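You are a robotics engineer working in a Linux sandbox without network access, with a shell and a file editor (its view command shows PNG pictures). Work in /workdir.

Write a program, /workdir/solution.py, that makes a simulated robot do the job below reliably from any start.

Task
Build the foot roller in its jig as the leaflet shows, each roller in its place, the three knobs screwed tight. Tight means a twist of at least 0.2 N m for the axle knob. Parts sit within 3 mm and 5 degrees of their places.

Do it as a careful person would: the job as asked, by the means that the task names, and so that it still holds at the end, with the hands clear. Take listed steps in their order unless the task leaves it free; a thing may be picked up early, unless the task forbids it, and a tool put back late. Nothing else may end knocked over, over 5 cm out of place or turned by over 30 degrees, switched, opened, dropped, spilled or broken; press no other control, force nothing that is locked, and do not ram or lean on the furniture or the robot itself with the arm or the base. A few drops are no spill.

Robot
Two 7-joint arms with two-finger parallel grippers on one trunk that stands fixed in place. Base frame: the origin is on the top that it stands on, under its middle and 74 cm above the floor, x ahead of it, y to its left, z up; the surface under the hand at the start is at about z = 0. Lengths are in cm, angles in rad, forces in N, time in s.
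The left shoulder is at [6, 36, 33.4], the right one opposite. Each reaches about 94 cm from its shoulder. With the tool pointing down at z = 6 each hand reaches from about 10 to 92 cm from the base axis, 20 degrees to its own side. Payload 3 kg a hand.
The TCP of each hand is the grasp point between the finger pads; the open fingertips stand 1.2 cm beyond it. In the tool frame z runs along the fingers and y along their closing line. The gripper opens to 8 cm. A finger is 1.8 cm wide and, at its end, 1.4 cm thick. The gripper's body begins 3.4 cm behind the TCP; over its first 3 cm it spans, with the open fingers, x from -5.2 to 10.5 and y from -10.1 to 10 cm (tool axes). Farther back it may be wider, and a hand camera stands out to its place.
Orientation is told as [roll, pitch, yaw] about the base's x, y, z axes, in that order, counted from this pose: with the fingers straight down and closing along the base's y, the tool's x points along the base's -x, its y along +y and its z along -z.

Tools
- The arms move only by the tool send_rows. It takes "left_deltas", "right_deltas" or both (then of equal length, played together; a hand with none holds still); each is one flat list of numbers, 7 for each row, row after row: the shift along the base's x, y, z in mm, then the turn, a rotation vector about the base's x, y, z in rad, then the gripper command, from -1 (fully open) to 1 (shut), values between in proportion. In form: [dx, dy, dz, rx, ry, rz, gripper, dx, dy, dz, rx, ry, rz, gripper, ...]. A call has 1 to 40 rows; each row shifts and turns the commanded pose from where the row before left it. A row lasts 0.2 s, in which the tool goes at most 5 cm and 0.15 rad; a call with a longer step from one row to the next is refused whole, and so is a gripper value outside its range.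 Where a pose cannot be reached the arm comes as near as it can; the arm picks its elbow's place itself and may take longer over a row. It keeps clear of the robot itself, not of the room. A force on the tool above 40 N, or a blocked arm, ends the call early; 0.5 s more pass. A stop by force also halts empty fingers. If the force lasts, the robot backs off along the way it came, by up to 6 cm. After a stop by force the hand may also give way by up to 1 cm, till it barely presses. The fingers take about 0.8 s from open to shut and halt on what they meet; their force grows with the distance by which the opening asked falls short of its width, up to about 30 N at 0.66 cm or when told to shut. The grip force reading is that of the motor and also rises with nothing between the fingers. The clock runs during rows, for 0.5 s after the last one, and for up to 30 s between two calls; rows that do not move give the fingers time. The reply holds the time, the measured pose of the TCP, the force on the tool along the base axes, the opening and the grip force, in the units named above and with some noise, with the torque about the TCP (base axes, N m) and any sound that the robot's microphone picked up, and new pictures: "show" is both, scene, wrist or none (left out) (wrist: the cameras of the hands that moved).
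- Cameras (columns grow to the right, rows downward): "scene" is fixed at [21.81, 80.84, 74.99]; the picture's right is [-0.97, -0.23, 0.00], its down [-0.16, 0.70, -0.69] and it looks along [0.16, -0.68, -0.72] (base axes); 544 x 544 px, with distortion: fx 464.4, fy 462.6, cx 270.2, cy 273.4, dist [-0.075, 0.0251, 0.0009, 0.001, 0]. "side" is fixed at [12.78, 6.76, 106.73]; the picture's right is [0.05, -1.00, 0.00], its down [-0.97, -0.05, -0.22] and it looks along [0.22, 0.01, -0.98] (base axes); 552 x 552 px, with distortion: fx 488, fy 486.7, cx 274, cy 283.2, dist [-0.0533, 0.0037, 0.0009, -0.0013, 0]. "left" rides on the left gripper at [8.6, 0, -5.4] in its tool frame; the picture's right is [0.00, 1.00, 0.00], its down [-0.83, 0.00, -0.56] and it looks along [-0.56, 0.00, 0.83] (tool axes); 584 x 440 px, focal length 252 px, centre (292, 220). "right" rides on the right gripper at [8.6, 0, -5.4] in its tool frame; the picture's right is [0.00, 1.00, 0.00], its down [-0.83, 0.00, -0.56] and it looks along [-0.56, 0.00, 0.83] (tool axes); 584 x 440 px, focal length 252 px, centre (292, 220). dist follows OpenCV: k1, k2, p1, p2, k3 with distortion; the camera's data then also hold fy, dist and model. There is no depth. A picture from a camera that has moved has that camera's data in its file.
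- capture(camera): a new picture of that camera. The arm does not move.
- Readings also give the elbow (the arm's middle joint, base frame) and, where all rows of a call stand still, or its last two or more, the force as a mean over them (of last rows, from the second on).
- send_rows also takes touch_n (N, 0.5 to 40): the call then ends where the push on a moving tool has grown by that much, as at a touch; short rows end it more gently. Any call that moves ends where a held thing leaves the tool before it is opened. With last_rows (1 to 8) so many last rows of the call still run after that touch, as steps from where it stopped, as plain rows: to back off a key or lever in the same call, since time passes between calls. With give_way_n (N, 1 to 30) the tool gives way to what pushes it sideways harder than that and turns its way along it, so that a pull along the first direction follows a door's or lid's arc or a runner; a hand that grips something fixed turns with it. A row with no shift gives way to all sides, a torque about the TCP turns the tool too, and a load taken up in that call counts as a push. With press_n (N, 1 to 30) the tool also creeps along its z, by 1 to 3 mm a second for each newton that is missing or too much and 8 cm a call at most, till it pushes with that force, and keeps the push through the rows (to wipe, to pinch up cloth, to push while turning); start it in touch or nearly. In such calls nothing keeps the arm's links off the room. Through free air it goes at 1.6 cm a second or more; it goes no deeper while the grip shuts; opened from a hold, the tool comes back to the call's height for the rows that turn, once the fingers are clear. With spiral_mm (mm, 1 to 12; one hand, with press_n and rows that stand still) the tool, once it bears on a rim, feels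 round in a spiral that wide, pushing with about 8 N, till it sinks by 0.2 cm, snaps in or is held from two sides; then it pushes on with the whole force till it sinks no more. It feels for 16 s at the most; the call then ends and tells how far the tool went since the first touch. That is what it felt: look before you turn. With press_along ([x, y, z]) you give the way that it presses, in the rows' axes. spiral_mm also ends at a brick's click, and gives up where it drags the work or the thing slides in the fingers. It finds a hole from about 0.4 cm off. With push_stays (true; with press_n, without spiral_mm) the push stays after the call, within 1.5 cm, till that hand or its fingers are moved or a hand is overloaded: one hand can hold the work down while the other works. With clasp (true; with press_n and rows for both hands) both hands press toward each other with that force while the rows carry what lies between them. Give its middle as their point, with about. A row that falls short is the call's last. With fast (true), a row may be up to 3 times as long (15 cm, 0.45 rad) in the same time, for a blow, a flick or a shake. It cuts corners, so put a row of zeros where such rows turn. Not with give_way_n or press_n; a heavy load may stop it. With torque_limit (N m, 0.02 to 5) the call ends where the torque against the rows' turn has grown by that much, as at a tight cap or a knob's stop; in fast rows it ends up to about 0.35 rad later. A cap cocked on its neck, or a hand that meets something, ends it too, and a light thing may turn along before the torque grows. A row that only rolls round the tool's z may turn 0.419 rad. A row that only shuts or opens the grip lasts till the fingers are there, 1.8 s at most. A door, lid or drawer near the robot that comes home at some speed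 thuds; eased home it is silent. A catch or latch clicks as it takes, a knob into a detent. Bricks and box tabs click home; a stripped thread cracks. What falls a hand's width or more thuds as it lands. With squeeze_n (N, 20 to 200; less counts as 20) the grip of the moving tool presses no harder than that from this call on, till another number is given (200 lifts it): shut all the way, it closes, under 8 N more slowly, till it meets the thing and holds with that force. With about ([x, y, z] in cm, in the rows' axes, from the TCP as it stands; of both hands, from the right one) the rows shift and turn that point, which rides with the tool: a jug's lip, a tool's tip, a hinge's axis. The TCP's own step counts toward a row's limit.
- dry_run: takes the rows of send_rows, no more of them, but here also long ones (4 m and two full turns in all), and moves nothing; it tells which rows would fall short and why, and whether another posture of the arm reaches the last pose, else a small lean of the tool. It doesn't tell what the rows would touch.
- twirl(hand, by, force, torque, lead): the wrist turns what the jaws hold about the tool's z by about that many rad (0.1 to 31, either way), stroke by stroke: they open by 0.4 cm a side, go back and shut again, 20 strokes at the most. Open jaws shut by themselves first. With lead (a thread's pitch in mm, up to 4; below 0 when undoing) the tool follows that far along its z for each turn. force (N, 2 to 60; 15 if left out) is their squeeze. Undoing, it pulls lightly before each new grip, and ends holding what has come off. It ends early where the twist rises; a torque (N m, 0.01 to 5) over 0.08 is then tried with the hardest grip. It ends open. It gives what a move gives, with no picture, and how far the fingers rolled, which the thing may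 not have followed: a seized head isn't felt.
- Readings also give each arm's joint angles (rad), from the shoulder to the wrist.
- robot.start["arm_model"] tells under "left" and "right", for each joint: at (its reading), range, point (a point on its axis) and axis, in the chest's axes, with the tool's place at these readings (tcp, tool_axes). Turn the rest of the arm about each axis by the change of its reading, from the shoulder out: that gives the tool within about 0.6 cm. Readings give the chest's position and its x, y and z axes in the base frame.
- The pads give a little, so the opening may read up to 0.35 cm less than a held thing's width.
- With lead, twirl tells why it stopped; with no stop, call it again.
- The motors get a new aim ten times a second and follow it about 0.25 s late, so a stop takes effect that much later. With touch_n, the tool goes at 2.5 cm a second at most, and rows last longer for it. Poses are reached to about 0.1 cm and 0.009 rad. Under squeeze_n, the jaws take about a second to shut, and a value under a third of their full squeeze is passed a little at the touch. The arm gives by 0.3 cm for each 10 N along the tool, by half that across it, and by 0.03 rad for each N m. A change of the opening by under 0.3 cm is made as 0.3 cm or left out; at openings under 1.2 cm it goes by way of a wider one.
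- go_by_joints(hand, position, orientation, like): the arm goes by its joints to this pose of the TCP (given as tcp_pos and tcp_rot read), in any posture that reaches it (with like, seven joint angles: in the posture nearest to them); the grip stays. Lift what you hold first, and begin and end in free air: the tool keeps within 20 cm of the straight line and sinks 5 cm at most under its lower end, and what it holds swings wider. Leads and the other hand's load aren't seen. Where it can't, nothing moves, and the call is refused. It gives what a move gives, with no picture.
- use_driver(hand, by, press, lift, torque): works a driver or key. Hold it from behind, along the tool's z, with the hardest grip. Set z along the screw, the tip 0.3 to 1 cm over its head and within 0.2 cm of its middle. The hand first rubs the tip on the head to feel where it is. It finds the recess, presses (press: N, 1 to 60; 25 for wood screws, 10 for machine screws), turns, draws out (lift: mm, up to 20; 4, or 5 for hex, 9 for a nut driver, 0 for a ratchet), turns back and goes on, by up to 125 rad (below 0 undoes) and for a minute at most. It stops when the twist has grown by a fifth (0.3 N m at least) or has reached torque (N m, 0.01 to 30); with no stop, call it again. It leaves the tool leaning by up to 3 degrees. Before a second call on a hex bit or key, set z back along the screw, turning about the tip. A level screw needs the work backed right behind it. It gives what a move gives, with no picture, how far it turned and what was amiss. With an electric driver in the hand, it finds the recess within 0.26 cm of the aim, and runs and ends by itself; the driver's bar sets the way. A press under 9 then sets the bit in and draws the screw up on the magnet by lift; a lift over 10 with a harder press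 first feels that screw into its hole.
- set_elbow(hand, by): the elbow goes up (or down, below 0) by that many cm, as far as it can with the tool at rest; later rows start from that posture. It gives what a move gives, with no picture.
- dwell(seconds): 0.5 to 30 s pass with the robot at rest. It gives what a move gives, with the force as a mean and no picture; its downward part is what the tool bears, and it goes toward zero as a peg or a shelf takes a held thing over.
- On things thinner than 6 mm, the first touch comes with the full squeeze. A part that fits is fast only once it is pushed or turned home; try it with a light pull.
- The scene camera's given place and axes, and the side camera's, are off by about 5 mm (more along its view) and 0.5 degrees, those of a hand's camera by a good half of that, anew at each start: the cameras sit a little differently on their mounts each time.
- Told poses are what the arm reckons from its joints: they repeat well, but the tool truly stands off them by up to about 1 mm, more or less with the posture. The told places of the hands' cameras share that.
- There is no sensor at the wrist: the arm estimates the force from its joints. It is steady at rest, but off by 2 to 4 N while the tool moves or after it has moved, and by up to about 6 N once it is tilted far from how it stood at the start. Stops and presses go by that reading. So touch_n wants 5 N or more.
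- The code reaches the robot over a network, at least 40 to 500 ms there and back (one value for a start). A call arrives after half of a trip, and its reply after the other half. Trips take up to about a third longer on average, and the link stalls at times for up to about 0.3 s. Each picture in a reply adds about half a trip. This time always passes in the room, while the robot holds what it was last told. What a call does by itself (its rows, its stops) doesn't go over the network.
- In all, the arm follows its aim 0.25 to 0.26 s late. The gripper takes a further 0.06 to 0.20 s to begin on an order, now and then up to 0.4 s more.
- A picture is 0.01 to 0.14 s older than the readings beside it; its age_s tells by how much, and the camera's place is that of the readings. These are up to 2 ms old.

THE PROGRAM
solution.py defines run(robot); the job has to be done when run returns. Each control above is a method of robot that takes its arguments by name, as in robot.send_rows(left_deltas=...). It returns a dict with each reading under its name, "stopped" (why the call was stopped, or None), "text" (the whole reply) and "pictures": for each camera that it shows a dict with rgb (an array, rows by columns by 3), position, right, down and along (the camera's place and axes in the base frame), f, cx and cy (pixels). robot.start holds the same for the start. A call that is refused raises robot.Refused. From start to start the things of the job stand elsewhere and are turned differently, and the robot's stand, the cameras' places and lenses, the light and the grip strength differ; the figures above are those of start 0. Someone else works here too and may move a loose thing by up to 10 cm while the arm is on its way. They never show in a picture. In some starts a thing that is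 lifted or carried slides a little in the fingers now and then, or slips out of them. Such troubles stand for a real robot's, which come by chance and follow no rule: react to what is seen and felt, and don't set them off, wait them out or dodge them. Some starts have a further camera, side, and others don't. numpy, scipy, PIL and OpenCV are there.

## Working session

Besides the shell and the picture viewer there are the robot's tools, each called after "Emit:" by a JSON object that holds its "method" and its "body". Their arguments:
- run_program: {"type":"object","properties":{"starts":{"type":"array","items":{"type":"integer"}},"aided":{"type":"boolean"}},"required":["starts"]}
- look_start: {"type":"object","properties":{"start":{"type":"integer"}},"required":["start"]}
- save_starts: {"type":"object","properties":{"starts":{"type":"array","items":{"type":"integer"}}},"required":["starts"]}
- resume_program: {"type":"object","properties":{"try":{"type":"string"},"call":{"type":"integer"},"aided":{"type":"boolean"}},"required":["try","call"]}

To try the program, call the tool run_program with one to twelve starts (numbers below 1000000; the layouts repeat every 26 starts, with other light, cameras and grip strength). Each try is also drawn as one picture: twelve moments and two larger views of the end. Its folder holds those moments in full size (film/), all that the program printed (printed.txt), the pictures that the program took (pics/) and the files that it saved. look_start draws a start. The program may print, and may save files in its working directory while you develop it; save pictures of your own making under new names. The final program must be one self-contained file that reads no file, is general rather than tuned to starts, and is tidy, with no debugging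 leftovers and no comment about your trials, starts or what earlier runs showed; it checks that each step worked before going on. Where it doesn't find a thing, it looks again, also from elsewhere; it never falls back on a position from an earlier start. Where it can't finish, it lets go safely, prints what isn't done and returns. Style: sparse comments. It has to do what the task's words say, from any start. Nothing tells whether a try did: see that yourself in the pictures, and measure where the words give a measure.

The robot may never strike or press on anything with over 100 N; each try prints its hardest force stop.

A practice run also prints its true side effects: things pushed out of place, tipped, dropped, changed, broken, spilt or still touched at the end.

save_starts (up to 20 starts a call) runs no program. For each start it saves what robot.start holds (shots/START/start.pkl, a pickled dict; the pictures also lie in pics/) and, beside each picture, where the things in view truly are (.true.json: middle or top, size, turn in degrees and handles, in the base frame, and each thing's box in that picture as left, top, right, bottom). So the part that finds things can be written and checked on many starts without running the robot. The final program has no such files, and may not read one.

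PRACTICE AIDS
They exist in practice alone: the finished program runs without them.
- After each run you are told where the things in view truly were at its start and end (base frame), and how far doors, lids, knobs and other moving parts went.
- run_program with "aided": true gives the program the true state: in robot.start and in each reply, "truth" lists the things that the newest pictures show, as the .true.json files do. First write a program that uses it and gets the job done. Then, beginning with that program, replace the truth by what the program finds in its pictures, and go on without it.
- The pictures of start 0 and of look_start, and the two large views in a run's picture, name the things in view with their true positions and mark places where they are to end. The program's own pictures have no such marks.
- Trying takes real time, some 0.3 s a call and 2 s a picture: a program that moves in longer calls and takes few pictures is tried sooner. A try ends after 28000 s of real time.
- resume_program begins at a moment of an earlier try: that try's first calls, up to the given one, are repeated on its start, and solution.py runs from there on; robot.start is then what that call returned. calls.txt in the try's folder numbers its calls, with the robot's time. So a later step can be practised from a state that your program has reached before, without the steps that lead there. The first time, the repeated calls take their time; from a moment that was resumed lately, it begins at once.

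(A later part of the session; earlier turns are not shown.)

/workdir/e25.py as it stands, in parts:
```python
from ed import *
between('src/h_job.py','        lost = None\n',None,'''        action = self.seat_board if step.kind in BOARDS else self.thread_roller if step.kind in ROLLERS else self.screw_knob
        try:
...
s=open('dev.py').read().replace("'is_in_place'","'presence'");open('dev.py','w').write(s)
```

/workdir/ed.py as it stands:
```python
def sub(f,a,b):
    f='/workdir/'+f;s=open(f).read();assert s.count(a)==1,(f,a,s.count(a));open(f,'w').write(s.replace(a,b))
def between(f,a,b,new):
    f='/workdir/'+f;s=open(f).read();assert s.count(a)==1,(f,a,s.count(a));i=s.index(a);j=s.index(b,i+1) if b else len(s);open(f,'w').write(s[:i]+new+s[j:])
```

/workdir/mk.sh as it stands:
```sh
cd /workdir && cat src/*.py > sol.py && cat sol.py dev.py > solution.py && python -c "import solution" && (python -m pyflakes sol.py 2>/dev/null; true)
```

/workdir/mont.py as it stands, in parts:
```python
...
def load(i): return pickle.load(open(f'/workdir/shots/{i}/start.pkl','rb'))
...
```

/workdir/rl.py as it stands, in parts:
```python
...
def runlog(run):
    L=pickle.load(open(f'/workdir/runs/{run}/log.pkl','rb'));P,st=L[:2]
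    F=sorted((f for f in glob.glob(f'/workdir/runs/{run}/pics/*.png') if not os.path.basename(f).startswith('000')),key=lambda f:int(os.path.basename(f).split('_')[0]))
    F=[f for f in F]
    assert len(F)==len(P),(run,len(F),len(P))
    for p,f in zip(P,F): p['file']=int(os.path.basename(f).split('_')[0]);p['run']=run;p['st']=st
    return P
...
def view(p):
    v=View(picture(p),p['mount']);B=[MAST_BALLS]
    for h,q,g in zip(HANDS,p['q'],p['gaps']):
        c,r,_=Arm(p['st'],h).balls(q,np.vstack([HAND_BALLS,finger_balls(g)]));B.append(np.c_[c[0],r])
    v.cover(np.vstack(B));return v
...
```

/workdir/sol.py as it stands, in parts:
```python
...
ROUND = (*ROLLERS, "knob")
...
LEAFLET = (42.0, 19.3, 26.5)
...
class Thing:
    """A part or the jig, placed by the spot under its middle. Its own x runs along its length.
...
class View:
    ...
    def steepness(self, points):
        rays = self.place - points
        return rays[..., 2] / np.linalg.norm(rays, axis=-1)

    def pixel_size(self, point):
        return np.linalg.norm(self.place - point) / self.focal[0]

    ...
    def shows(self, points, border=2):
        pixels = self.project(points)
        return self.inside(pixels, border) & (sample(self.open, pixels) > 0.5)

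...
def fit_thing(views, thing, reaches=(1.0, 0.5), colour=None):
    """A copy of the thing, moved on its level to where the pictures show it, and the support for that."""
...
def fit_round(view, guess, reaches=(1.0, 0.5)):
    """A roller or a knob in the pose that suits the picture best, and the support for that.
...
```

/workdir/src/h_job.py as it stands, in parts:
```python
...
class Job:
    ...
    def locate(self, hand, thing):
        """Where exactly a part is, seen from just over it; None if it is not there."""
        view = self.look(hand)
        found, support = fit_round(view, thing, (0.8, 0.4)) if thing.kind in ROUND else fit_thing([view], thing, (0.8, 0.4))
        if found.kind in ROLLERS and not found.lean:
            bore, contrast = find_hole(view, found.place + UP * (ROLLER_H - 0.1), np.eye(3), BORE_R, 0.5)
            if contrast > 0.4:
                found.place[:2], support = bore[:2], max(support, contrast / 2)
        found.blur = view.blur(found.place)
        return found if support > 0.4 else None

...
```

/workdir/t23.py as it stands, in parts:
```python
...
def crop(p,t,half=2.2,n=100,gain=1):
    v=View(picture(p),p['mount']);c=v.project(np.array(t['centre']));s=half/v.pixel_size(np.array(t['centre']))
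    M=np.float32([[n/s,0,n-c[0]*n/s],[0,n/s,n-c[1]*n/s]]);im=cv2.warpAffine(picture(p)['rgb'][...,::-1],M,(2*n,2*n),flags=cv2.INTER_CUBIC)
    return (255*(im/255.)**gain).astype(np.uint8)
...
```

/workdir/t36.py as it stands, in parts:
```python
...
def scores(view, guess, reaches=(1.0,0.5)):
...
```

```bash
cd /workdir && cat > t38.py <<'E'
from t36 import *
from t35 import collect
if __name__=='__main__':
    S=sum(Pool(2).map(collect,['021_start7','021_start21']),[]);S=[s for s in S if s[1]['tilt']]
    S+=[s for s in pickle.load(open('v/knobs.pkl','rb')) if s[1]['tilt']==180]
    R=Pool(2).map(one,S);R.sort(key=lambda r:r['steep'])
    for r in R:
        if r['tilt']!=180 or r['pixel']>0.13: continue
        ly=max(o[2]+(0.3*(o[3]-0.3) if o[3] is not None else 0) for o in r['o'][2:])
        print(r['run'][:3]+r['run'][9:],r['file'],'px %.3f st %.2f up %.2f down %.2f hole %.2f ly %.2f'%(r['pixel'],r['steep'],r['o'][0][2],r['o'][1][2],r['o'][1][3],ly))
E
python3 t38.py; grep -n "steepness" src/*.py | cut -c1-150
```

```text
0217 395 px 0.083 st 0.53 up 0.68 down 0.73 hole 0.65 ly 0.38
0217 390 px 0.083 st 0.53 up 0.63 down 0.62 hole 0.63 ly 0.39
0176 414 px 0.056 st 0.54 up 0.60 down 0.84 hole 0.87 ly 0.44
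0176 457 px 0.057 st 0.55 up 0.56 down 0.69 hole 1.07 ly 0.33
0176 364 px 0.056 st 0.55 up 0.23 down 0.60 hole 1.14 ly 0.40
02121 349 px 0.094 st 0.59 up 0.59 down 0.74 hole 1.44 ly 0.41
0217 299 px 0.073 st 0.60 up 0.50 down 0.39 hole 1.10 ly 0.51
0170 596 px 0.075 st 0.62 up 0.46 down 0.57 hole 1.37 ly 0.42
0217 128 px 0.104 st 0.62 up 0.57 down 0.56 hole 1.07 ly 0.37
0217 132 px 0.104 st 0.62 up 0.47 down 0.54 hole 1.06 ly 0.56
0176 344 px 0.058 st 0.62 up 0.56 down 0.77 hole 1.03 ly 0.33
0217 295 px 0.104 st 0.63 up 0.42 down 0.45 hole 0.84 ly 0.41
0217 290 px 0.104 st 0.63 up 0.41 down 0.37 hole 0.71 ly 0.44
02121 99 px 0.118 st 0.64 up 0.83 down 0.87 hole 1.14 ly 0.57
02121 335 px 0.118 st 0.64 up 0.84 down 0.89 hole 1.13 ly 0.58
02121 340 px 0.118 st 0.64 up 0.86 down 0.88 hole 1.04 ly 0.60
01712 573 px 0.080 st 0.67 up 0.62 down 0.72 hole 1.03 ly 0.53
0170 619 px 0.128 st 0.68 up 0.77 down 0.81 hole 1.22 ly 0.64
0170 109 px 0.080 st 0.68 up 0.61 down 0.70 hole 1.19 ly 0.45
02015 85 px 0.129 st 0.69 up 0.76 down 0.60 hole 0.64 ly 0.60
0176 412 px 0.088 st 0.72 up 0.79 down 0.79 hole 0.93 ly 0.57
01712 187 px 0.104 st 0.72 up 0.32 down 0.21 hole 0.86 ly 0.30
01712 479 px 0.082 st 0.72 up 0.33 down 0.45 hole 1.19 ly 0.33
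0170 606 px 0.117 st 0.73 up 0.77 down 0.72 hole 1.25 ly 0.61
01712 581 px 0.117 st 0.74 up 0.82 down 0.79 hole 1.04 ly 0.69
0170 126 px 0.117 st 0.74 up 0.84 down 0.85 hole 1.03 ly 0.68
01712 145 px 0.116 st 0.74 up 0.62 down 0.60 hole 1.12 ly 0.52
0170 172 px 0.116 st 0.74 up 0.82 down 0.84 hole 1.09 ly 0.68
01712 102 px 0.116 st 0.74 up 0.67 down 0.67 hole 1.33 ly 0.55
0170 230 px 0.116 st 0.74 up 0.84 down 0.81 hole 1.22 ly 0.67
01712 538 px 0.116 st 0.74 up 0.67 down 0.68 hole 1.23 ly 0.58
0170 571 px 0.116 st 0.74 up 0.84 down 0.89 hole 1.01 ly 0.78
0176 420 px 0.117 st 0.75 up 0.76 down 0.73 hole 1.05 ly 0.65
0192 81 px 0.116 st 0.76 up 0.56 down 0.53 hole 1.10 ly 0.49
0176 377 px 0.115 st 0.76 up 0.21 down 0.36 hole 1.48 ly 0.48
01712 522 px 0.111 st 0.76 up 0.75 down 0.77 hole 1.33 ly 0.68
01712 137 px 0.110 st 0.77 up 0.56 down 0.57 hole 1.29 ly 0.53
01712 180 px 0.110 st 0.77 up 0.59 down 0.54 hole 1.22 ly 0.51
01712 93 px 0.110 st 0.77 up 0.54 down 0.56 hole 1.54 ly 0.52
0170 214 px 0.110 st 0.77 up 0.72 down 0.73 hole 1.30 ly 0.60
0176 454 px 0.111 st 0.77 up 0.76 down 0.67 hole 1.13 ly 0.67
01712 222 px 0.110 st 0.77 up 0.39 down 0.46 hole 1.80 ly 0.43
0170 163 px 0.109 st 0.77 up 0.70 down 0.66 hole 1.42 ly 0.60
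0170 264 px 0.110 st 0.77 up 0.73 down 0.72 hole 1.32 ly 0.64
0176 362 px 0.110 st 0.78 up 0.67 down 0.62 hole 1.32 ly 0.55
01712 126 px 0.059 st 0.79 up 0.65 down 0.74 hole 1.14 ly 0.52
01712 611 px 0.059 st 0.79 up 0.64 down 0.75 hole 1.36 ly 0.55
01712 211 px 0.059 st 0.79 up 0.62 down 0.77 hole 1.09 ly 0.57
01712 89 px 0.059 st 0.79 up 0.51 down 0.64 hole 1.12 ly 0.58
01712 169 px 0.059 st 0.79 up 0.66 down 0.73 hole 1.14 ly 0.51
01712 82 px 0.058 st 0.79 up 0.45 down 0.54 hole 1.12 ly 0.49
01712 516 px 0.059 st 0.80 up 0.58 down 0.65 hole 1.28 ly 0.63
01712 605 px 0.059 st 0.80 up 0.52 down 0.63 hole 1.36 ly 0.53
01712 217 px 0.059 st 0.80 up 0.43 down 0.47 hole 1.09 ly 0.40
0170 208 px 0.058 st 0.80 up 0.64 down 0.75 hole 1.27 ly 0.56
0170 104 px 0.060 st 0.80 up 0.71 down 0.77 hole 1.14 ly 0.63
0170 158 px 0.058 st 0.80 up 0.58 down 0.74 hole 1.24 ly 0.62
0170 259 px 0.058 st 0.80 up 0.61 down 0.77 hole 1.18 ly 0.58
01712 560 px 0.058 st 0.80 up 0.42 down 0.45 hole 1.17 ly 0.42
0170 253 px 0.058 st 0.80 up 0.49 down 0.59 hole 1.18 ly 0.54
01712 133 px 0.058 st 0.80 up 0.41 down 0.56 hole 1.20 ly 0.43
0170 151 px 0.058 st 0.80 up 0.48 down 0.65 hole 1.13 ly 0.56
01712 175 px 0.058 st 0.80 up 0.37 down 0.49 hole 1.26 ly 0.45
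0176 327 px 0.058 st 0.81 up 0.67 down 0.72 hole 1.21 ly 0.51
0170 556 px 0.059 st 0.81 up 0.48 down 0.62 hole 1.09 ly 0.54
0170 201 px 0.057 st 0.81 up 0.40 down 0.55 hole 1.22 ly 0.46
01712 566 px 0.058 st 0.81 up 0.40 down 0.50 hole 1.23 ly 0.43
01712 510 px 0.058 st 0.81 up 0.28 down 0.46 hole 1.46 ly 0.43
0170 96 px 0.059 st 0.81 up 0.38 down 0.41 hole 1.20 ly 0.37
0170 550 px 0.058 st 0.82 up 0.39 down 0.43 hole 1.43 ly 0.51
0176 320 px 0.057 st 0.82 up 0.49 down 0.57 hole 1.44 ly 0.48
0176 406 px 0.057 st 0.82 up 0.48 down 0.58 hole 1.14 ly 0.48
0176 400 px 0.056 st 0.82 up 0.40 down 0.45 hole 1.46 ly 0.38
0176 450 px 0.057 st 0.82 up 0.45 down 0.58 hole 1.44 ly 0.52
0176 443 px 0.058 st 0.82 up 0.41 down 0.54 hole 1.45 ly 0.49
02015 80 px 0.118 st 0.82 up 0.84 down 0.64 hole 0.91 ly 0.70
0176 342 px 0.117 st 0.83 up 0.85 down 0.79 hole 1.11 ly 0.75
0217 86 px 0.116 st 0.84 up 0.63 down 0.37 hole 0.73 ly 0.57
01712 477 px 0.095 st 0.84 up 0.50 down 0.48 hole 1.26 ly 0.44
02015 291 px 0.104 st 0.87 up 0.82 down 0.61 hole 1.00 ly 0.59
01712 555 px 0.115 st 0.87 up 0.33 down 0.34 hole 1.85 ly 0.37
02121 345 px 0.098 st 0.87 up 0.79 down 0.72 hole 1.30 ly 0.55
0192 67 px 0.096 st 0.87 up 0.71 down 0.64 hole 1.07 ly 0.53
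0170 594 px 0.122 st 0.87 up 0.67 down 0.55 hole 1.77 ly 0.50
02015 295 px 0.112 st 0.88 up 0.86 down 0.72 hole 0.97 ly 0.57
0170 589 px 0.076 st 0.88 up 0.51 down 0.49 hole 1.55 ly 0.48
01712 564 px 0.121 st 0.88 up 0.65 down 0.57 hole 1.18 ly 0.42
0192 71 px 0.103 st 0.88 up 0.83 down 0.71 hole 1.17 ly 0.56
01712 258 px 0.111 st 0.90 up 0.42 down 0.42 hole 1.20 ly 0.35
01712 464 px 0.116 st 0.91 up 0.78 down 0.66 hole 1.22 ly 0.53
0170 89 px 0.118 st 0.92 up 0.72 down 0.63 hole 1.69 ly 0.55
0217 140 px 0.105 st 0.94 up 0.49 down 0.41 hole 1.37 ly 0.38
0207 253 px 0.105 st 0.94 up 0.62 down 0.40 hole 1.07 ly 0.46
01712 209 px 0.112 st 0.95 up 0.82 down 0.69 hole 1.28 ly 0.50
0217 286 px 0.105 st 0.95 up 0.59 down 0.45 hole 1.04 ly 0.47
01712 124 px 0.112 st 0.95 up 0.81 down 0.66 hole 1.11 ly 0.51
01712 461 px 0.104 st 0.95 up 0.53 down 0.46 hole 1.41 ly 0.43
01712 86 px 0.112 st 0.95 up 0.80 down 0.69 hole 1.21 ly 0.50
01712 167 px 0.112 st 0.95 up 0.86 down 0.74 hole 1.23 ly 0.52
0170 102 px 0.113 st 0.95 up 0.88 down 0.71 hole 1.27 ly 0.49
01712 609 px 0.112 st 0.95 up 0.83 down 0.68 hole 1.36 ly 0.50
01712 215 px 0.112 st 0.95 up 0.78 down 0.62 hole 1.27 ly 0.48
01712 79 px 0.112 st 0.95 up 0.79 down 0.62 hole 1.24 ly 0.51
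01712 555 px 0.106 st 0.95 up 0.58 down 0.51 hole 1.39 ly 0.42
01712 603 px 0.112 st 0.95 up 0.80 down 0.65 hole 1.53 ly 0.54
01712 514 px 0.112 st 0.95 up 0.83 down 0.70 hole 1.42 ly 0.49
0170 206 px 0.111 st 0.95 up 0.82 down 0.65 hole 1.34 ly 0.53
0170 257 px 0.112 st 0.95 up 0.78 down 0.62 hole 1.27 ly 0.50
0170 156 px 0.111 st 0.95 up 0.78 down 0.62 hole 1.32 ly 0.46
0170 554 px 0.113 st 0.95 up 0.72 down 0.62 hole 1.37 ly 0.49
02015 89 px 0.105 st 0.95 up 0.76 down 0.51 hole 1.07 ly 0.44
0217 194 px 0.104 st 0.95 up 0.48 down 0.45 hole 1.15 ly 0.45
01712 471 px 0.112 st 0.95 up 0.46 down 0.38 hole 1.36 ly 0.37
01712 558 px 0.112 st 0.95 up 0.72 down 0.58 hole 1.23 ly 0.50
0170 149 px 0.111 st 0.95 up 0.76 down 0.59 hole 1.42 ly 0.46
0170 251 px 0.111 st 0.95 up 0.72 down 0.55 hole 1.37 ly 0.49
01712 130 px 0.112 st 0.95 up 0.65 down 0.61 hole 1.44 ly 0.48
01712 173 px 0.112 st 0.95 up 0.65 down 0.57 hole 1.50 ly 0.45
01712 564 px 0.111 st 0.95 up 0.54 down 0.53 hole 1.65 ly 0.45
0176 325 px 0.111 st 0.95 up 0.78 down 0.56 hole 1.07 ly 0.44
0170 199 px 0.111 st 0.95 up 0.61 down 0.49 hole 1.57 ly 0.48
0170 94 px 0.113 st 0.95 up 0.57 down 0.48 hole 1.46 ly 0.42
01712 508 px 0.112 st 0.95 up 0.69 down 0.58 hole 1.76 ly 0.52
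0170 548 px 0.112 st 0.95 up 0.62 down 0.53 hole 1.54 ly 0.49
0176 317 px 0.111 st 0.96 up 0.70 down 0.51 hole 1.43 ly 0.47
0170 221 px 0.123 st 0.96 up 0.81 down 0.75 hole 1.32 ly 0.51
0176 441 px 0.112 st 0.96 up 0.77 down 0.60 hole 1.44 ly 0.50
0176 404 px 0.111 st 0.96 up 0.64 down 0.48 hole 1.37 ly 0.42
0176 461 px 0.123 st 0.96 up 0.75 down 0.59 hole 1.68 ly 0.53
0170 116 px 0.125 st 0.96 up 0.89 down 0.73 hole 0.96 ly 0.51
0176 448 px 0.112 st 0.96 up 0.73 down 0.63 hole 1.66 ly 0.48
0176 398 px 0.110 st 0.96 up 0.66 down 0.47 hole 1.47 ly 0.39
01712 529 px 0.124 st 0.96 up 0.87 down 0.71 hole 1.27 ly 0.50
0170 561 px 0.124 st 0.96 up 0.79 down 0.65 hole 1.22 ly 0.55
0176 368 px 0.123 st 0.96 up 0.81 down 0.65 hole 1.62 ly 0.53
0217 94 px 0.103 st 0.96 up 0.73 down 0.52 hole 0.98 ly 0.42
0217 202 px 0.061 st 0.98 up 0.62 down 0.59 hole 1.16 ly 0.40
0176 331 px 0.080 st 0.99 up 0.75 down 0.74 hole 1.23 ly 0.43
0176 370 px 0.059 st 1.00 up 0.54 down 0.74 hole 0.65 ly 0.45
0170 563 px 0.060 st 1.00 up 0.49 down 0.68 hole 1.08 ly 0.42
0176 463 px 0.059 st 1.00 up 0.56 down 0.74 hole 1.26 ly 0.44
01712 531 px 0.060 st 1.00 up 0.43 down 0.66 hole 1.35 ly 0.41
0170 600 px 0.106 st 1.00 up 0.51 down 0.55 hole 1.56 ly 0.36
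0170 118 px 0.060 st 1.00 up 0.48 down 0.67 hole 0.90 ly 0.44
0170 612 px 0.118 st 1.00 up 0.81 down 0.88 hole 1.26 ly 0.48
0170 223 px 0.059 st 1.00 up 0.41 down 0.60 hole 0.92 ly 0.36
0176 333 px 0.058 st 1.00 up 0.46 down 0.70 hole 1.15 ly 0.44
01712 248 px 0.090 st 1.00 up 0.57 down 0.65 hole 1.34 ly 0.38
src/e_view.py:55:    def steepness(self, points):
src/e_view.py:63:        return self.pixel_size(point) / self.steepness(point)
src/f_find.py:132:    vague = knob and pixel > (0.125 if view.steepness(guess.place) > 0.85 else 0.085)
src/f_find.py:200:    valid = view.shows(ground) & (view.steepness(ground) > 0.5)
src/f_scene.py:30:        seen = view.shows(GROUND) & (view.steepness(GROUND) > 0.42)
src/f_scene.py:35:            doubt = 0.018 * np.linalg.norm(points - view.place, axis=1) / view.steepness(points)
src/f_scene.py:45:            if view.shows(core).all() and view.steepness(thing.place) > 0.5 and view.share("table", core) > 0.7:
```

```bash
cd /workdir && cat > t39.py <<'E'
from t36 import *
def go(run):
    out=[]
    for p in runlog(run):
        if p['tag']!='take': continue
        for t in p['truth']:
            if 'knob' not in t['name'] or t['tilt']!=180: continue
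            v=view(p);c=np.array(t['centre']);g=c*[1,1,0]
            if v.steepness(c)>0.55 or v.pixel_size(c)>0.13 or not v.shows(c[None]).all(): continue
            o=scores(v,Thing('knob',g),(0.8,0.4));f,s=fit_round(v,Thing('knob',g,0,np.pi),(0.8,0.4))
            ly=max(x[2]+(0.3*(x[3]-0.3) if x[3] is not None else 0) for x in o[2:])
            out.append((p,t));print(run,p['file'],'px %.3f st %.2f up %.2f down %.2f hole %.2f ly %.2f'%(v.pixel_size(g),v.steepness(g),o[0][2],o[1][2],o[1][3],ly),'->',round(f.lean,1),f.place-g,round(s,2),o[1][4]-g)
    return out
S=go('021_start7')+go('021_start21')
ims=[crop(p,t,gain=0.7,n=120) for p,t in S][:12];ims+=[ims[0]*0]*(-len(ims)%6)
cv2.imwrite('v/a.png',np.vstack([np.hstack(ims[k:k+6]) for k in range(0,len(ims),6)]))
E
python3 t39.py
```

```text
021_start7 104 px 0.056 st 0.38 up 0.26 down 0.24 hole -0.53 ly 0.34 -> 1.6 [ 0.63 -1.11  0.  ] 0.46 [ 0.19 -0.4   0.  ]
021_start7 130 px 0.057 st 0.36 up 0.28 down 0.29 hole -0.41 ly 0.34 -> 1.6 [ 0.63 -1.07  0.  ] 0.55 [ 0.25 -0.46  0.  ]
021_start7 149 px 0.057 st 0.36 up 0.11 down 0.44 hole -0.30 ly 0.26 -> 1.6 [1.41 0.17 0.  ] 0.56 [ 0.44 -0.03  0.  ]
021_start7 164 px 0.057 st 0.38 up 0.30 down 0.53 hole -0.02 ly 0.27 -> 0.0 [-0.78 -0.06  0.  ] 0.6 [0.33 0.   0.  ]
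021_start7 173 px 0.059 st 0.36 up 0.23 down 0.29 hole -0.42 ly 0.37 -> 1.6 [ 0.91 -1.02  0.  ] 0.64 [ 0.32 -0.48  0.  ]
021_start7 185 px 0.060 st 0.34 up 0.31 down 0.56 hole 0.16 ly 0.29 -> 3.1 [0.18 0.   0.  ] 0.7 [0.18 0.   0.  ]
021_start7 293 px 0.056 st 0.38 up 0.26 down 0.39 hole -0.01 ly 0.42 -> 1.6 [ 0.27 -1.27  0.  ] 0.52 [-0.01 -0.37  0.  ]
021_start7 309 px 0.072 st 0.48 up 0.44 down 0.58 hole 0.58 ly 0.32 -> 3.1 [0.23 0.12 0.  ] 0.88 [0.23 0.12 0.  ]
021_start7 311 px 0.057 st 0.36 up 0.21 down 0.47 hole 0.07 ly 0.28 -> 1.6 [0.93 0.48 0.  ] 0.65 [0.27 0.15 0.  ]
021_start7 390 px 0.083 st 0.54 up 0.63 down 0.60 hole 0.62 ly 0.40 -> 3.1 [0.16 0.08 0.  ] 0.94 [0.16 0.08 0.  ]
021_start7 393 px 0.057 st 0.36 up 0.25 down 0.58 hole -0.05 ly 0.39 -> 1.6 [-0.12  1.02  0.  ] 0.68 [0.12 0.22 0.  ]
021_start7 395 px 0.083 st 0.54 up 0.68 down 0.72 hole 0.64 ly 0.44 -> 3.1 [0.17 0.09 0.  ] 0.97 [0.17 0.09 0.  ]
021_start7 399 px 0.072 st 0.48 up 0.35 down 0.60 hole 0.62 ly 0.37 -> 3.1 [0.24 0.18 0.  ] 0.92 [0.24 0.18 0.  ]
021_start7 401 px 0.058 st 0.36 up 0.22 down 0.38 hole 0.20 ly 0.31 -> 1.6 [0.41 0.96 0.  ] 0.62 [0.25 0.24 0.  ]
021_start21 101 px 0.057 st 0.38 up 0.33 down 0.69 hole 0.50 ly 0.40 -> 3.1 [-0.14  0.1   0.  ] 0.74 [-0.14  0.1   0.  ]
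021_start21 199 px 0.056 st 0.37 up 0.29 down 0.66 hole 0.31 ly 0.40 -> 3.1 [-0.1  -0.07  0.  ] 0.88 [-0.1  -0.07  0.  ]
021_start21 239 px 0.055 st 0.37 up 0.34 down 0.74 hole 0.55 ly 0.34 -> 3.1 [-0.03 -0.04  0.  ] 0.82 [-0.03 -0.04  0.  ]
021_start21 337 px 0.057 st 0.38 up 0.25 down 0.49 hole 0.06 ly 0.41 -> 1.6 [-1.18  0.43  0.  ] 0.67 [-0.3   0.17  0.  ]
021_start21 351 px 0.058 st 0.39 up 0.28 down 0.50 hole 0.99 ly 0.29 -> 3.1 [0.07 0.13 0.  ] 0.66 [0.07 0.13 0.  ]
```

View /workdir/v/a.png

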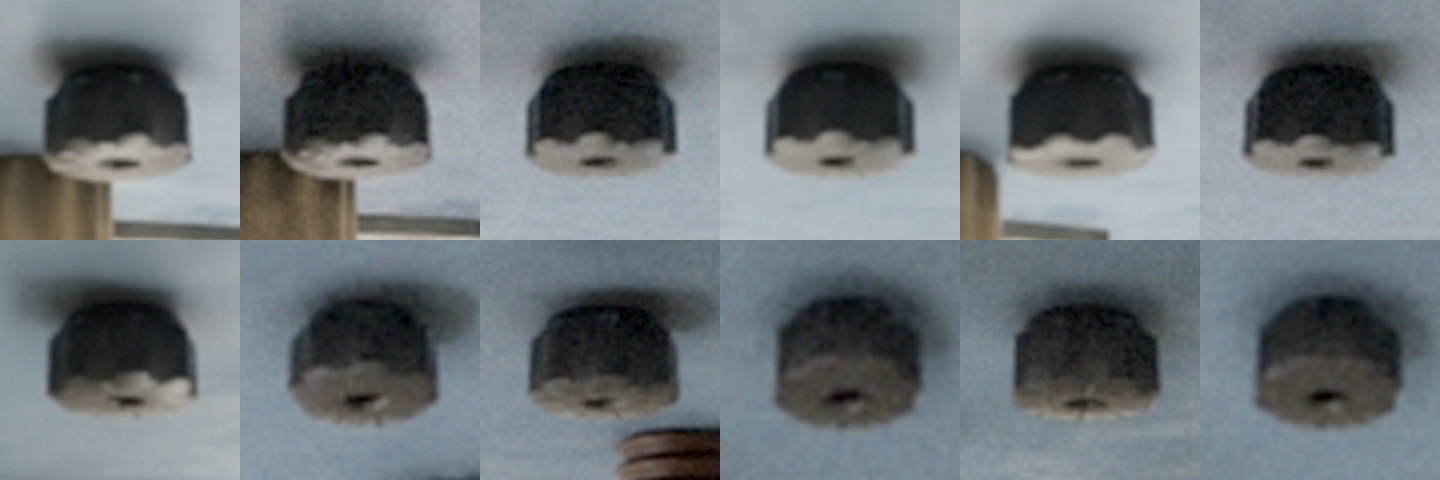

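```bash
cd /workdir && python3 - <<'E'
from ed import *
sub('src/h_job.py','''        found, support = fit_round(view, thing, (0.8, 0.4)) if thing.kind in ROUND else fit_thing([view], thing, (0.8, 0.4))
''','''        if thing.kind in ROUND and view.steepness(thing.place) > 0.5:
            found, support = fit_round(view, thing, (0.8, 0.4))
        else:
            found, support = fit_thing([view], thing, (0.8, 0.4))
''')
E
sh mk.sh; cat > sm.sh <<'E'
# summary of a run batch: sh sm.sh 022
for d in /workdir/runs/$1_start*; do s=${d##*start}; echo "== $s: $(grep -c 'take -> False' $d/out.txt) false takes, $(grep -c REFUSED $d/out.txt) refused, $(grep -c 'send_rows' $d/out.txt) touches"; grep "Trying again\|Stopped\|is built\|^END\|Traceback\|Error\|LEAFLET\|DRY\|travel failed" $d/out.txt | cut -c1-170; done
E
```

```text
(no output)
```

Emit:
{"method": "run_program", "body": {"starts": [1,5,11,13,14,20], "aided": true}}

```text
start 1: the program ran to its end; ended at 983 s after 394 calls; force stops 0; side effects: none; picture: runs/022_start1/film.png
truly, at the start (base frame, cm): axle board middle [17.9, 15.1, 7.5], turned -59.0 degrees; side board middle [49.8, 25.0, 0.8], turned 105.0 degrees; fluted roller middle [46.3, -13.5, 1.8], turned -7.0 degrees; studded roller middle [23.8, -36.7, 1.8], turned 169.0 degrees; fluted roller middle [29.2, -48.9, 1.8], turned -49.0 degrees; studded roller middle [56.3, -41.2, 1.8], turned -49.0 degrees; ridged roller middle [25.6, -10.1, 1.8], turned -12.0 degrees; studded roller middle [31.9, -22.9, 1.8], turned 45.0 degrees; fluted roller middle [13.5, -20.3, 1.8], turned 72.0 degrees; studded roller middle [47.1, 2.8, 1.8], turned 177.0 degrees; fluted roller middle [48.6, -47.1, 1.8], turned -143.0 degrees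; axle knob middle [13.4, -4.0, 0.9], turned -179.0 degrees; axle knob middle [21.3, -1.1, 0.9], turned 137.0 degrees; axle knob middle [39.0, 11.3, 0.9], turned -114.0 degrees; foot roller leaflet middle [64.9, -9.1, 13.3], turned -95.0 degrees
truly, at the end (base frame, cm): axle board middle [37.5, -4.0, 8.3], turned -90.0 degrees; side board middle [37.4, -4.1, 14.1], turned 90.0 degrees; fluted roller middle [37.5, -9.8, 4.2], turned -112.0 degrees; studded roller middle [37.5, -4.0, 11.4], turned -85.0 degrees; fluted roller middle [37.5, 1.7, 11.4], turned 58.0 degrees; studded roller middle [37.5, -9.9, 7.8], turned -59.0 degrees; ridged roller middle [37.5, -4.0, 7.8], turned 58.0 degrees; studded roller middle [37.5, -4.0, 4.2], turned 150.0 degrees; fluted roller middle [37.5, -9.8, 11.4], turned 103.0 degrees; studded roller middle [37.5, 1.8, 7.8], turned -119.0 degrees; fluted roller middle [37.5, 1.7, 4.2], turned -143.0 degrees; axle knob middle [37.5, 1.8, 15.8], turned 56.0 degrees; axle knob middle [37.5, -9.8, 15.8], turned -143.0 degrees; axle knob middle [37.5, -4.0, 15.8], turned -121.0 degrees; foot roller leaflet middle [64.9, -9.1, 13.3], turned -95.0 degrees

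start 5: the program ran to its end; ended at 1143 s after 472 calls; force stops 0; side effects: none; picture: runs/022_start5/film.png
truly, at the start (base frame, cm): axle board middle [14.3, 17.6, 7.5], turned 128.0 degrees; side board middle [36.3, 34.6, 0.8], turned 88.0 degrees; fluted roller middle [18.9, -0.8, 1.8], turned 44.0 degrees; studded roller middle [27.1, 16.0, 1.8], turned 150.0 degrees; fluted roller middle [48.9, -3.5, 1.8], turned -69.0 degrees; studded roller middle [27.0, 7.7, 1.8], turned 165.0 degrees; ridged roller middle [50.1, -22.1, 1.8], turned -162.0 degrees; studded roller middle [9.2, -9.7, 1.8], turned 174.0 degrees; fluted roller middle [36.4, -28.3, 1.8], turned 176.0 degrees; studded roller middle [9.0, -19.4, 1.8], turned -40.0 degrees; fluted roller middle [48.4, -12.2, 1.8], turned -78.0 degrees; axle knob middle [50.0, 12.5, 0.9], turned 62.0 degrees; axle knob middle [29.8, -5.2, 0.9], turned 163.0 degrees; axle knob middle [21.4, -8.9, 0.9], turned 155.0 degrees; foot roller leaflet middle [63.8, 4.3, 13.3], turned -89.0 degrees
truly, at the end (base frame, cm): axle board middle [37.5, 5.9, 8.3], turned 90.0 degrees; side board middle [37.5, 6.0, 14.1], turned -90.0 degrees; fluted roller middle [37.6, 0.1, 11.4], turned -44.0 degrees; studded roller middle [37.5, 5.9, 4.2], turned 30.0 degrees; fluted roller middle [37.6, 0.2, 4.2], turned -143.0 degrees; studded roller middle [37.5, 0.1, 7.8], turned 76.0 degrees; ridged roller middle [37.5, 5.9, 7.8], turned -118.0 degrees; studded roller middle [37.5, 5.9, 11.4], turned -95.0 degrees; fluted roller middle [37.4, 11.7, 4.2], turned 45.0 degrees; studded roller middle [37.4, 11.8, 7.8], turned 7.0 degrees; fluted roller middle [37.4, 11.7, 11.4], turned -165.0 degrees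; axle knob middle [37.5, 5.9, 15.8], turned 96.0 degrees; axle knob middle [37.5, 11.7, 15.8], turned 62.0 degrees; axle knob middle [37.5, 0.1, 15.8], turned 41.0 degrees; foot roller leaflet middle [63.8, 4.3, 13.3], turned -89.0 degrees

start 11: the program ran to its end; ended at 1059 s after 380 calls; force stops 0; side effects: none; picture: runs/022_start11/film.png
truly, at the start (base frame, cm): axle board middle [26.5, 28.8, 7.5], turned -111.0 degrees; side board middle [35.6, 47.6, 0.8], turned 10.0 degrees; fluted roller middle [43.9, -6.2, 1.8], turned -169.0 degrees; studded roller middle [17.1, 16.2, 1.8], turned 88.0 degrees; fluted roller middle [24.1, -25.8, 1.8], turned -167.0 degrees; studded roller middle [51.7, 6.5, 1.8], turned 119.0 degrees; ridged roller middle [18.5, -12.8, 1.8], turned -3.0 degrees; studded roller middle [38.3, -30.2, 1.8], turned 99.0 degrees; fluted roller middle [59.6, -25.2, 1.8], turned -145.0 degrees; studded roller middle [40.9, 27.8, 1.8], turned 148.0 degrees; fluted roller middle [39.3, -18.0, 1.8], turned 176.0 degrees; axle knob middle [29.2, 4.9, 0.9], turned 106.0 degrees; axle knob middle [39.8, 39.8, 0.9], turned -141.0 degrees; axle knob middle [19.4, 10.4, 0.9], turned -112.0 degrees; foot roller leaflet middle [67.1, 11.8, 13.3], turned -89.0 degrees
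truly, at the end (base frame, cm): axle board middle [37.5, 10.9, 8.3], turned -90.0 degrees; side board middle [37.5, 10.9, 14.1], turned -90.0 degrees; fluted roller middle [37.6, 5.1, 4.2], turned 102.0 degrees; studded roller middle [37.5, 10.9, 11.4], turned 27.0 degrees; fluted roller middle [37.5, 16.7, 11.4], turned -107.0 degrees; studded roller middle [37.5, 16.7, 7.8], turned 0.0 degrees; ridged roller middle [37.6, 11.0, 7.8], turned -18.0 degrees; studded roller middle [37.5, 11.0, 4.2], turned 40.0 degrees; fluted roller middle [37.4, 16.7, 4.2], turned 139.0 degrees; studded roller middle [37.6, 5.1, 7.8], turned 43.0 degrees; fluted roller middle [37.6, 5.1, 11.4], turned 147.0 degrees; axle knob middle [37.5, 16.7, 15.8], turned 172.0 degrees; axle knob middle [37.6, 5.1, 15.8], turned 32.0 degrees; axle knob middle [37.5, 10.9, 15.8], turned 165.0 degrees; foot roller leaflet middle [67.1, 11.8, 13.3], turned -89.0 degrees

start 13: the program ran to its end; ended at 1131 s after 393 calls; force stops 0; side effects: none; picture: runs/022_start13/film.png
truly, at the start (base frame, cm): axle board middle [49.5, 13.0, 7.5], turned -81.0 degrees; side board middle [33.4, 31.8, 0.8], turned -81.0 degrees; fluted roller middle [50.4, -45.3, 1.8], turned 68.0 degrees; studded roller middle [30.6, -24.6, 1.8], turned 143.0 degrees; fluted roller middle [48.3, -20.0, 1.8], turned 30.0 degrees; studded roller middle [24.2, -16.8, 1.8], turned 125.0 degrees; ridged roller middle [42.5, -44.7, 1.8], turned -142.0 degrees; studded roller middle [25.1, -32.7, 1.8], turned -65.0 degrees; fluted roller middle [22.3, -3.8, 1.8], turned -20.0 degrees; studded roller middle [56.1, -24.0, 1.8], turned -81.0 degrees; fluted roller middle [8.8, -6.9, 1.8], turned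 -68.0 degrees; axle knob middle [24.3, 7.8, 0.9], turned -60.0 degrees; axle knob middle [41.0, 17.3, 0.9], turned 179.0 degrees; axle knob middle [41.2, -19.7, 0.9], turned 38.0 degrees; foot roller leaflet middle [66.1, 8.4, 13.3], turned -90.0 degrees
truly, at the end (base frame, cm): axle board middle [37.5, 1.0, 8.3], turned -90.0 degrees; side board middle [37.5, 1.1, 14.1], turned -90.0 degrees; fluted roller middle [37.5, -4.7, 11.4], turned 82.0 degrees; studded roller middle [37.4, -4.8, 7.8], turned -67.0 degrees; fluted roller middle [37.6, 6.8, 4.2], turned -32.0 degrees; studded roller middle [37.5, 1.0, 11.4], turned 34.0 degrees; ridged roller middle [37.5, 1.0, 7.8], turned 141.0 degrees; studded roller middle [37.5, 6.9, 7.8], turned 10.0 degrees; fluted roller middle [37.4, -4.7, 4.2], turned 114.0 degrees; studded roller middle [37.5, 1.1, 4.2], turned 69.0 degrees; fluted roller middle [37.6, 6.9, 11.4], turned 37.0 degrees; axle knob middle [37.5, -4.8, 15.8], turned 155.0 degrees; axle knob middle [37.5, 6.8, 15.8], turned 171.0 degrees; axle knob middle [37.5, 1.0, 15.8], turned -9.0 degrees; foot roller leaflet middle [66.1, 8.4, 13.3], turned -90.0 degrees

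start 14: the program ran to its end; ended at 1082 s after 434 calls; force stops 0; side effects: none; picture: runs/022_start14/film.png
truly, at the start (base frame, cm): axle board middle [28.2, 36.0, 7.5], turned -88.0 degrees; side board middle [48.1, 33.1, 0.8], turned 27.0 degrees; fluted roller middle [38.8, -35.4, 1.8], turned 101.0 degrees; studded roller middle [37.2, -26.2, 1.8], turned -52.0 degrees; fluted roller middle [22.7, -38.3, 1.8], turned -4.0 degrees; studded roller middle [23.2, 10.4, 1.8], turned -5.0 degrees; ridged roller middle [29.0, -19.1, 1.8], turned 141.0 degrees; studded roller middle [29.2, -5.7, 1.8], turned 1.0 degrees; fluted roller middle [20.4, -18.5, 1.8], turned -98.0 degrees; studded roller middle [19.3, -27.3, 1.8], turned 16.0 degrees; fluted roller middle [28.6, -30.3, 1.8], turned -66.0 degrees; axle knob middle [21.5, 22.8, 0.9], turned -154.0 degrees; axle knob middle [14.0, 10.5, 0.9], turned -98.0 degrees; axle knob middle [18.3, -4.0, 0.9], turned 103.0 degrees; foot roller leaflet middle [55.0, 0.6, 13.3], turned -88.0 degrees
truly, at the end (base frame, cm): axle board middle [37.5, 6.0, 8.3], turned -90.0 degrees; side board middle [37.6, 6.0, 14.1], turned 89.0 degrees; fluted roller middle [37.4, 0.2, 11.4], turned 134.0 degrees; studded roller middle [37.5, 11.8, 7.8], turned -143.0 degrees; fluted roller middle [37.5, 11.8, 11.4], turned -109.0 degrees; studded roller middle [37.4, 0.2, 7.8], turned -81.0 degrees; ridged roller middle [37.5, 5.9, 7.8], turned 50.0 degrees; studded roller middle [37.5, 6.0, 4.2], turned 106.0 degrees; fluted roller middle [37.4, 0.1, 4.2], turned -67.0 degrees; studded roller middle [37.4, 6.0, 11.4], turned -180.0 degrees; fluted roller middle [37.6, 11.7, 4.2], turned -111.0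 degrees; axle knob middle [37.5, 0.2, 15.8], turned 149.0 degrees; axle knob middle [37.5, 11.8, 15.8], turned 120.0 degrees; axle knob middle [37.5, 6.0, 15.8], turned 18.0 degrees; foot roller leaflet middle [55.0, 0.6, 13.3], turned -88.0 degrees

start 20: the program ran to its end; ended at 1077 s after 422 calls; force stops 0; side effects: none; picture: runs/022_start20/film.png
truly, at the start (base frame, cm): axle board middle [27.3, 41.9, 7.5], turned -71.0 degrees; side board middle [46.8, 43.9, 0.8], turned -54.0 degrees; fluted roller middle [32.1, -3.4, 1.8], turned -85.0 degrees; studded roller middle [21.7, -15.6, 1.8], turned 155.0 degrees; fluted roller middle [30.4, -12.0, 1.8], turned -4.0 degrees; studded roller middle [12.6, -18.9, 1.8], turned 101.0 degrees; ridged roller middle [22.0, -6.7, 1.8], turned 99.0 degrees; studded roller middle [40.5, -25.3, 1.8], turned 140.0 degrees; fluted roller middle [25.3, 10.1, 1.8], turned 93.0 degrees; studded roller middle [40.4, -15.5, 1.8], turned 133.0 degrees; fluted roller middle [42.4, -5.2, 1.8], turned -173.0 degrees; axle knob middle [17.4, 14.4, 0.9], turned -60.0 degrees; axle knob middle [22.5, 15.7, 0.9], turned -169.0 degrees; axle knob middle [44.1, 23.2, 0.9], turned 16.0 degrees; foot roller leaflet middle [58.4, 6.0, 13.3], turned -90.0 degrees
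truly, at the end (base frame, cm): axle board middle [37.5, 15.9, 8.3], turned -90.0 degrees; side board middle [37.5, 15.9, 14.1], turned 90.0 degrees; fluted roller middle [37.6, 10.1, 4.2], turned 168.0 degrees; studded roller middle [37.6, 15.9, 4.2], turned 125.0 degrees; fluted roller middle [37.6, 10.1, 11.4], turned -17.0 degrees; studded roller middle [37.6, 15.9, 11.4], turned 116.0 degrees; ridged roller middle [37.6, 15.9, 7.8], turned -7.0 degrees; studded roller middle [37.5, 21.7, 7.8], turned 143.0 degrees; fluted roller middle [37.6, 21.7, 4.2], turned 36.0 degrees; studded roller middle [37.6, 10.1, 7.8], turned 85.0 degrees; fluted roller middle [37.5, 21.7, 11.4], turned -67.0 degrees; axle knob middle [37.5, 21.7, 15.8], turned 153.0 degrees; axle knob middle [37.5, 15.9, 15.8], turned 60.0 degrees; axle knob middle [37.6, 10.1, 15.8], turned -1.0 degrees; foot roller leaflet middle [58.4, 6.0, 13.3], turned -90.0 degrees
```

```bash
cd /workdir; sh sm.sh 022; ls runs/022_start1 runs/022_start1/film; cat runs/022_start1/printed.txt | head; grep twirl runs/022_start1/out.txt | cut -c1-330
```

```text
== 1: 2 false takes, 0 refused, 18 touches
The foot roller is built and its three knobs are tight.
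END 394 982.9 cpu 39.912609456 low shares []
== 11: 0 false takes, 0 refused, 19 touches
The foot roller is built and its three knobs are tight.
END 380 1058.5 cpu 34.632873595 low shares []
== 13: 0 false takes, 0 refused, 30 touches
The foot roller is built and its three knobs are tight.
END 393 1130.0 cpu 37.938289538 low shares []
== 14: 2 false takes, 0 refused, 30 touches
The foot roller is built and its three knobs are tight.
END 434 1081.8 cpu 45.136420562 low shares []
== 20: 0 false takes, 0 refused, 24 touches
Trying again: the fluted part slipped out of the fingers.
The foot roller is built and its three knobs are tight.
END 422 1077.0 cpu 42.954618222 low shares []
== 5: 1 false takes, 0 refused, 26 touches
Trying again: the fluted part slipped out of the fingers.
  #219 travel failed: the left arm finds no clear way [ 0.02 -0.38 -0.01  2.08 -0.    1.44 -2.26] [ 1.53  0.08  0.    2.12  0.    0.94 -0.31]
Trying again: the left arm finds no clear way.
Trying again: the studded part slipped out of the fingers.
The foot roller is built and its three knobs are tight.
END 472 1142.8 cpu 46.843883164 low shares []
runs/022_start1:
calls.pkl
calls.txt
film
film.png
log.pkl
out.txt
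pics
printed.txt
solution.py

runs/022_start1/film:
00_0s.png
01_42s.png
02_68s.png
03_106s.png
04_133s.png
05_185s.png
06_232s.png
07_323s.png
08_402s.png
09_716s.png
10_875s.png
11_983s.png
  #310 twirl {'by': 14} [37.51 -9.85 16.82] F[-1.3, 1.4, 1.0] gap 4.2 fingers rolled: 13.998 strokes: 6
  #312 twirl {'by': 14} [37.45 -9.82 16.47] F[-0.1, 1.9, 0.8] gap 4.12 fingers rolled: 13.998 strokes: 6
  #314 twirl {'by': 14} [37.44 -9.83 16.35] F[-0.2, 1.4, 1.5] gap 3.91 fingers rolled: 9.669 strokes: 6 stopped: the twist at the wrist rose to the torque asked for
  #339 twirl {'by': 14} [37.51 -3.99 16.76] F[0.1, 1.7, 1.5] gap 3.91 fingers rolled: 13.998 strokes: 6
  #341 twirl {'by': 14} [37.47 -4.01 16.45] F[-0.4, 1.6, 1.5] gap 4.08 fingers rolled: 13.998 strokes: 6
  #343 twirl {'by': 14} [37.52 -4.04 16.4 ] F[0.2, 0.8, 1.3] gap 4.12 fingers rolled: 9.669 strokes: 6 stopped: the twist at the wrist rose to the torque asked for
  #387 twirl {'by': 14} [37.64  1.78 16.8 ] F[-0.2, 1.1, 2.3] gap 3.91 fingers rolled: 13.998 strokes: 6
  #389 twirl {'by': 14} [37.52  1.72 16.45] F[-0.6, 0.4, 2.0] gap 4.03 fingers rolled: 13.998 strokes: 6
  #391 twirl {'by': 14} [37.51  1.65 16.43] F[0.4, 1.2, 0.6] gap 4.12 fingers rolled: 10.105 strokes: 6 stopped: the twist at the wrist rose to the torque asked for
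```

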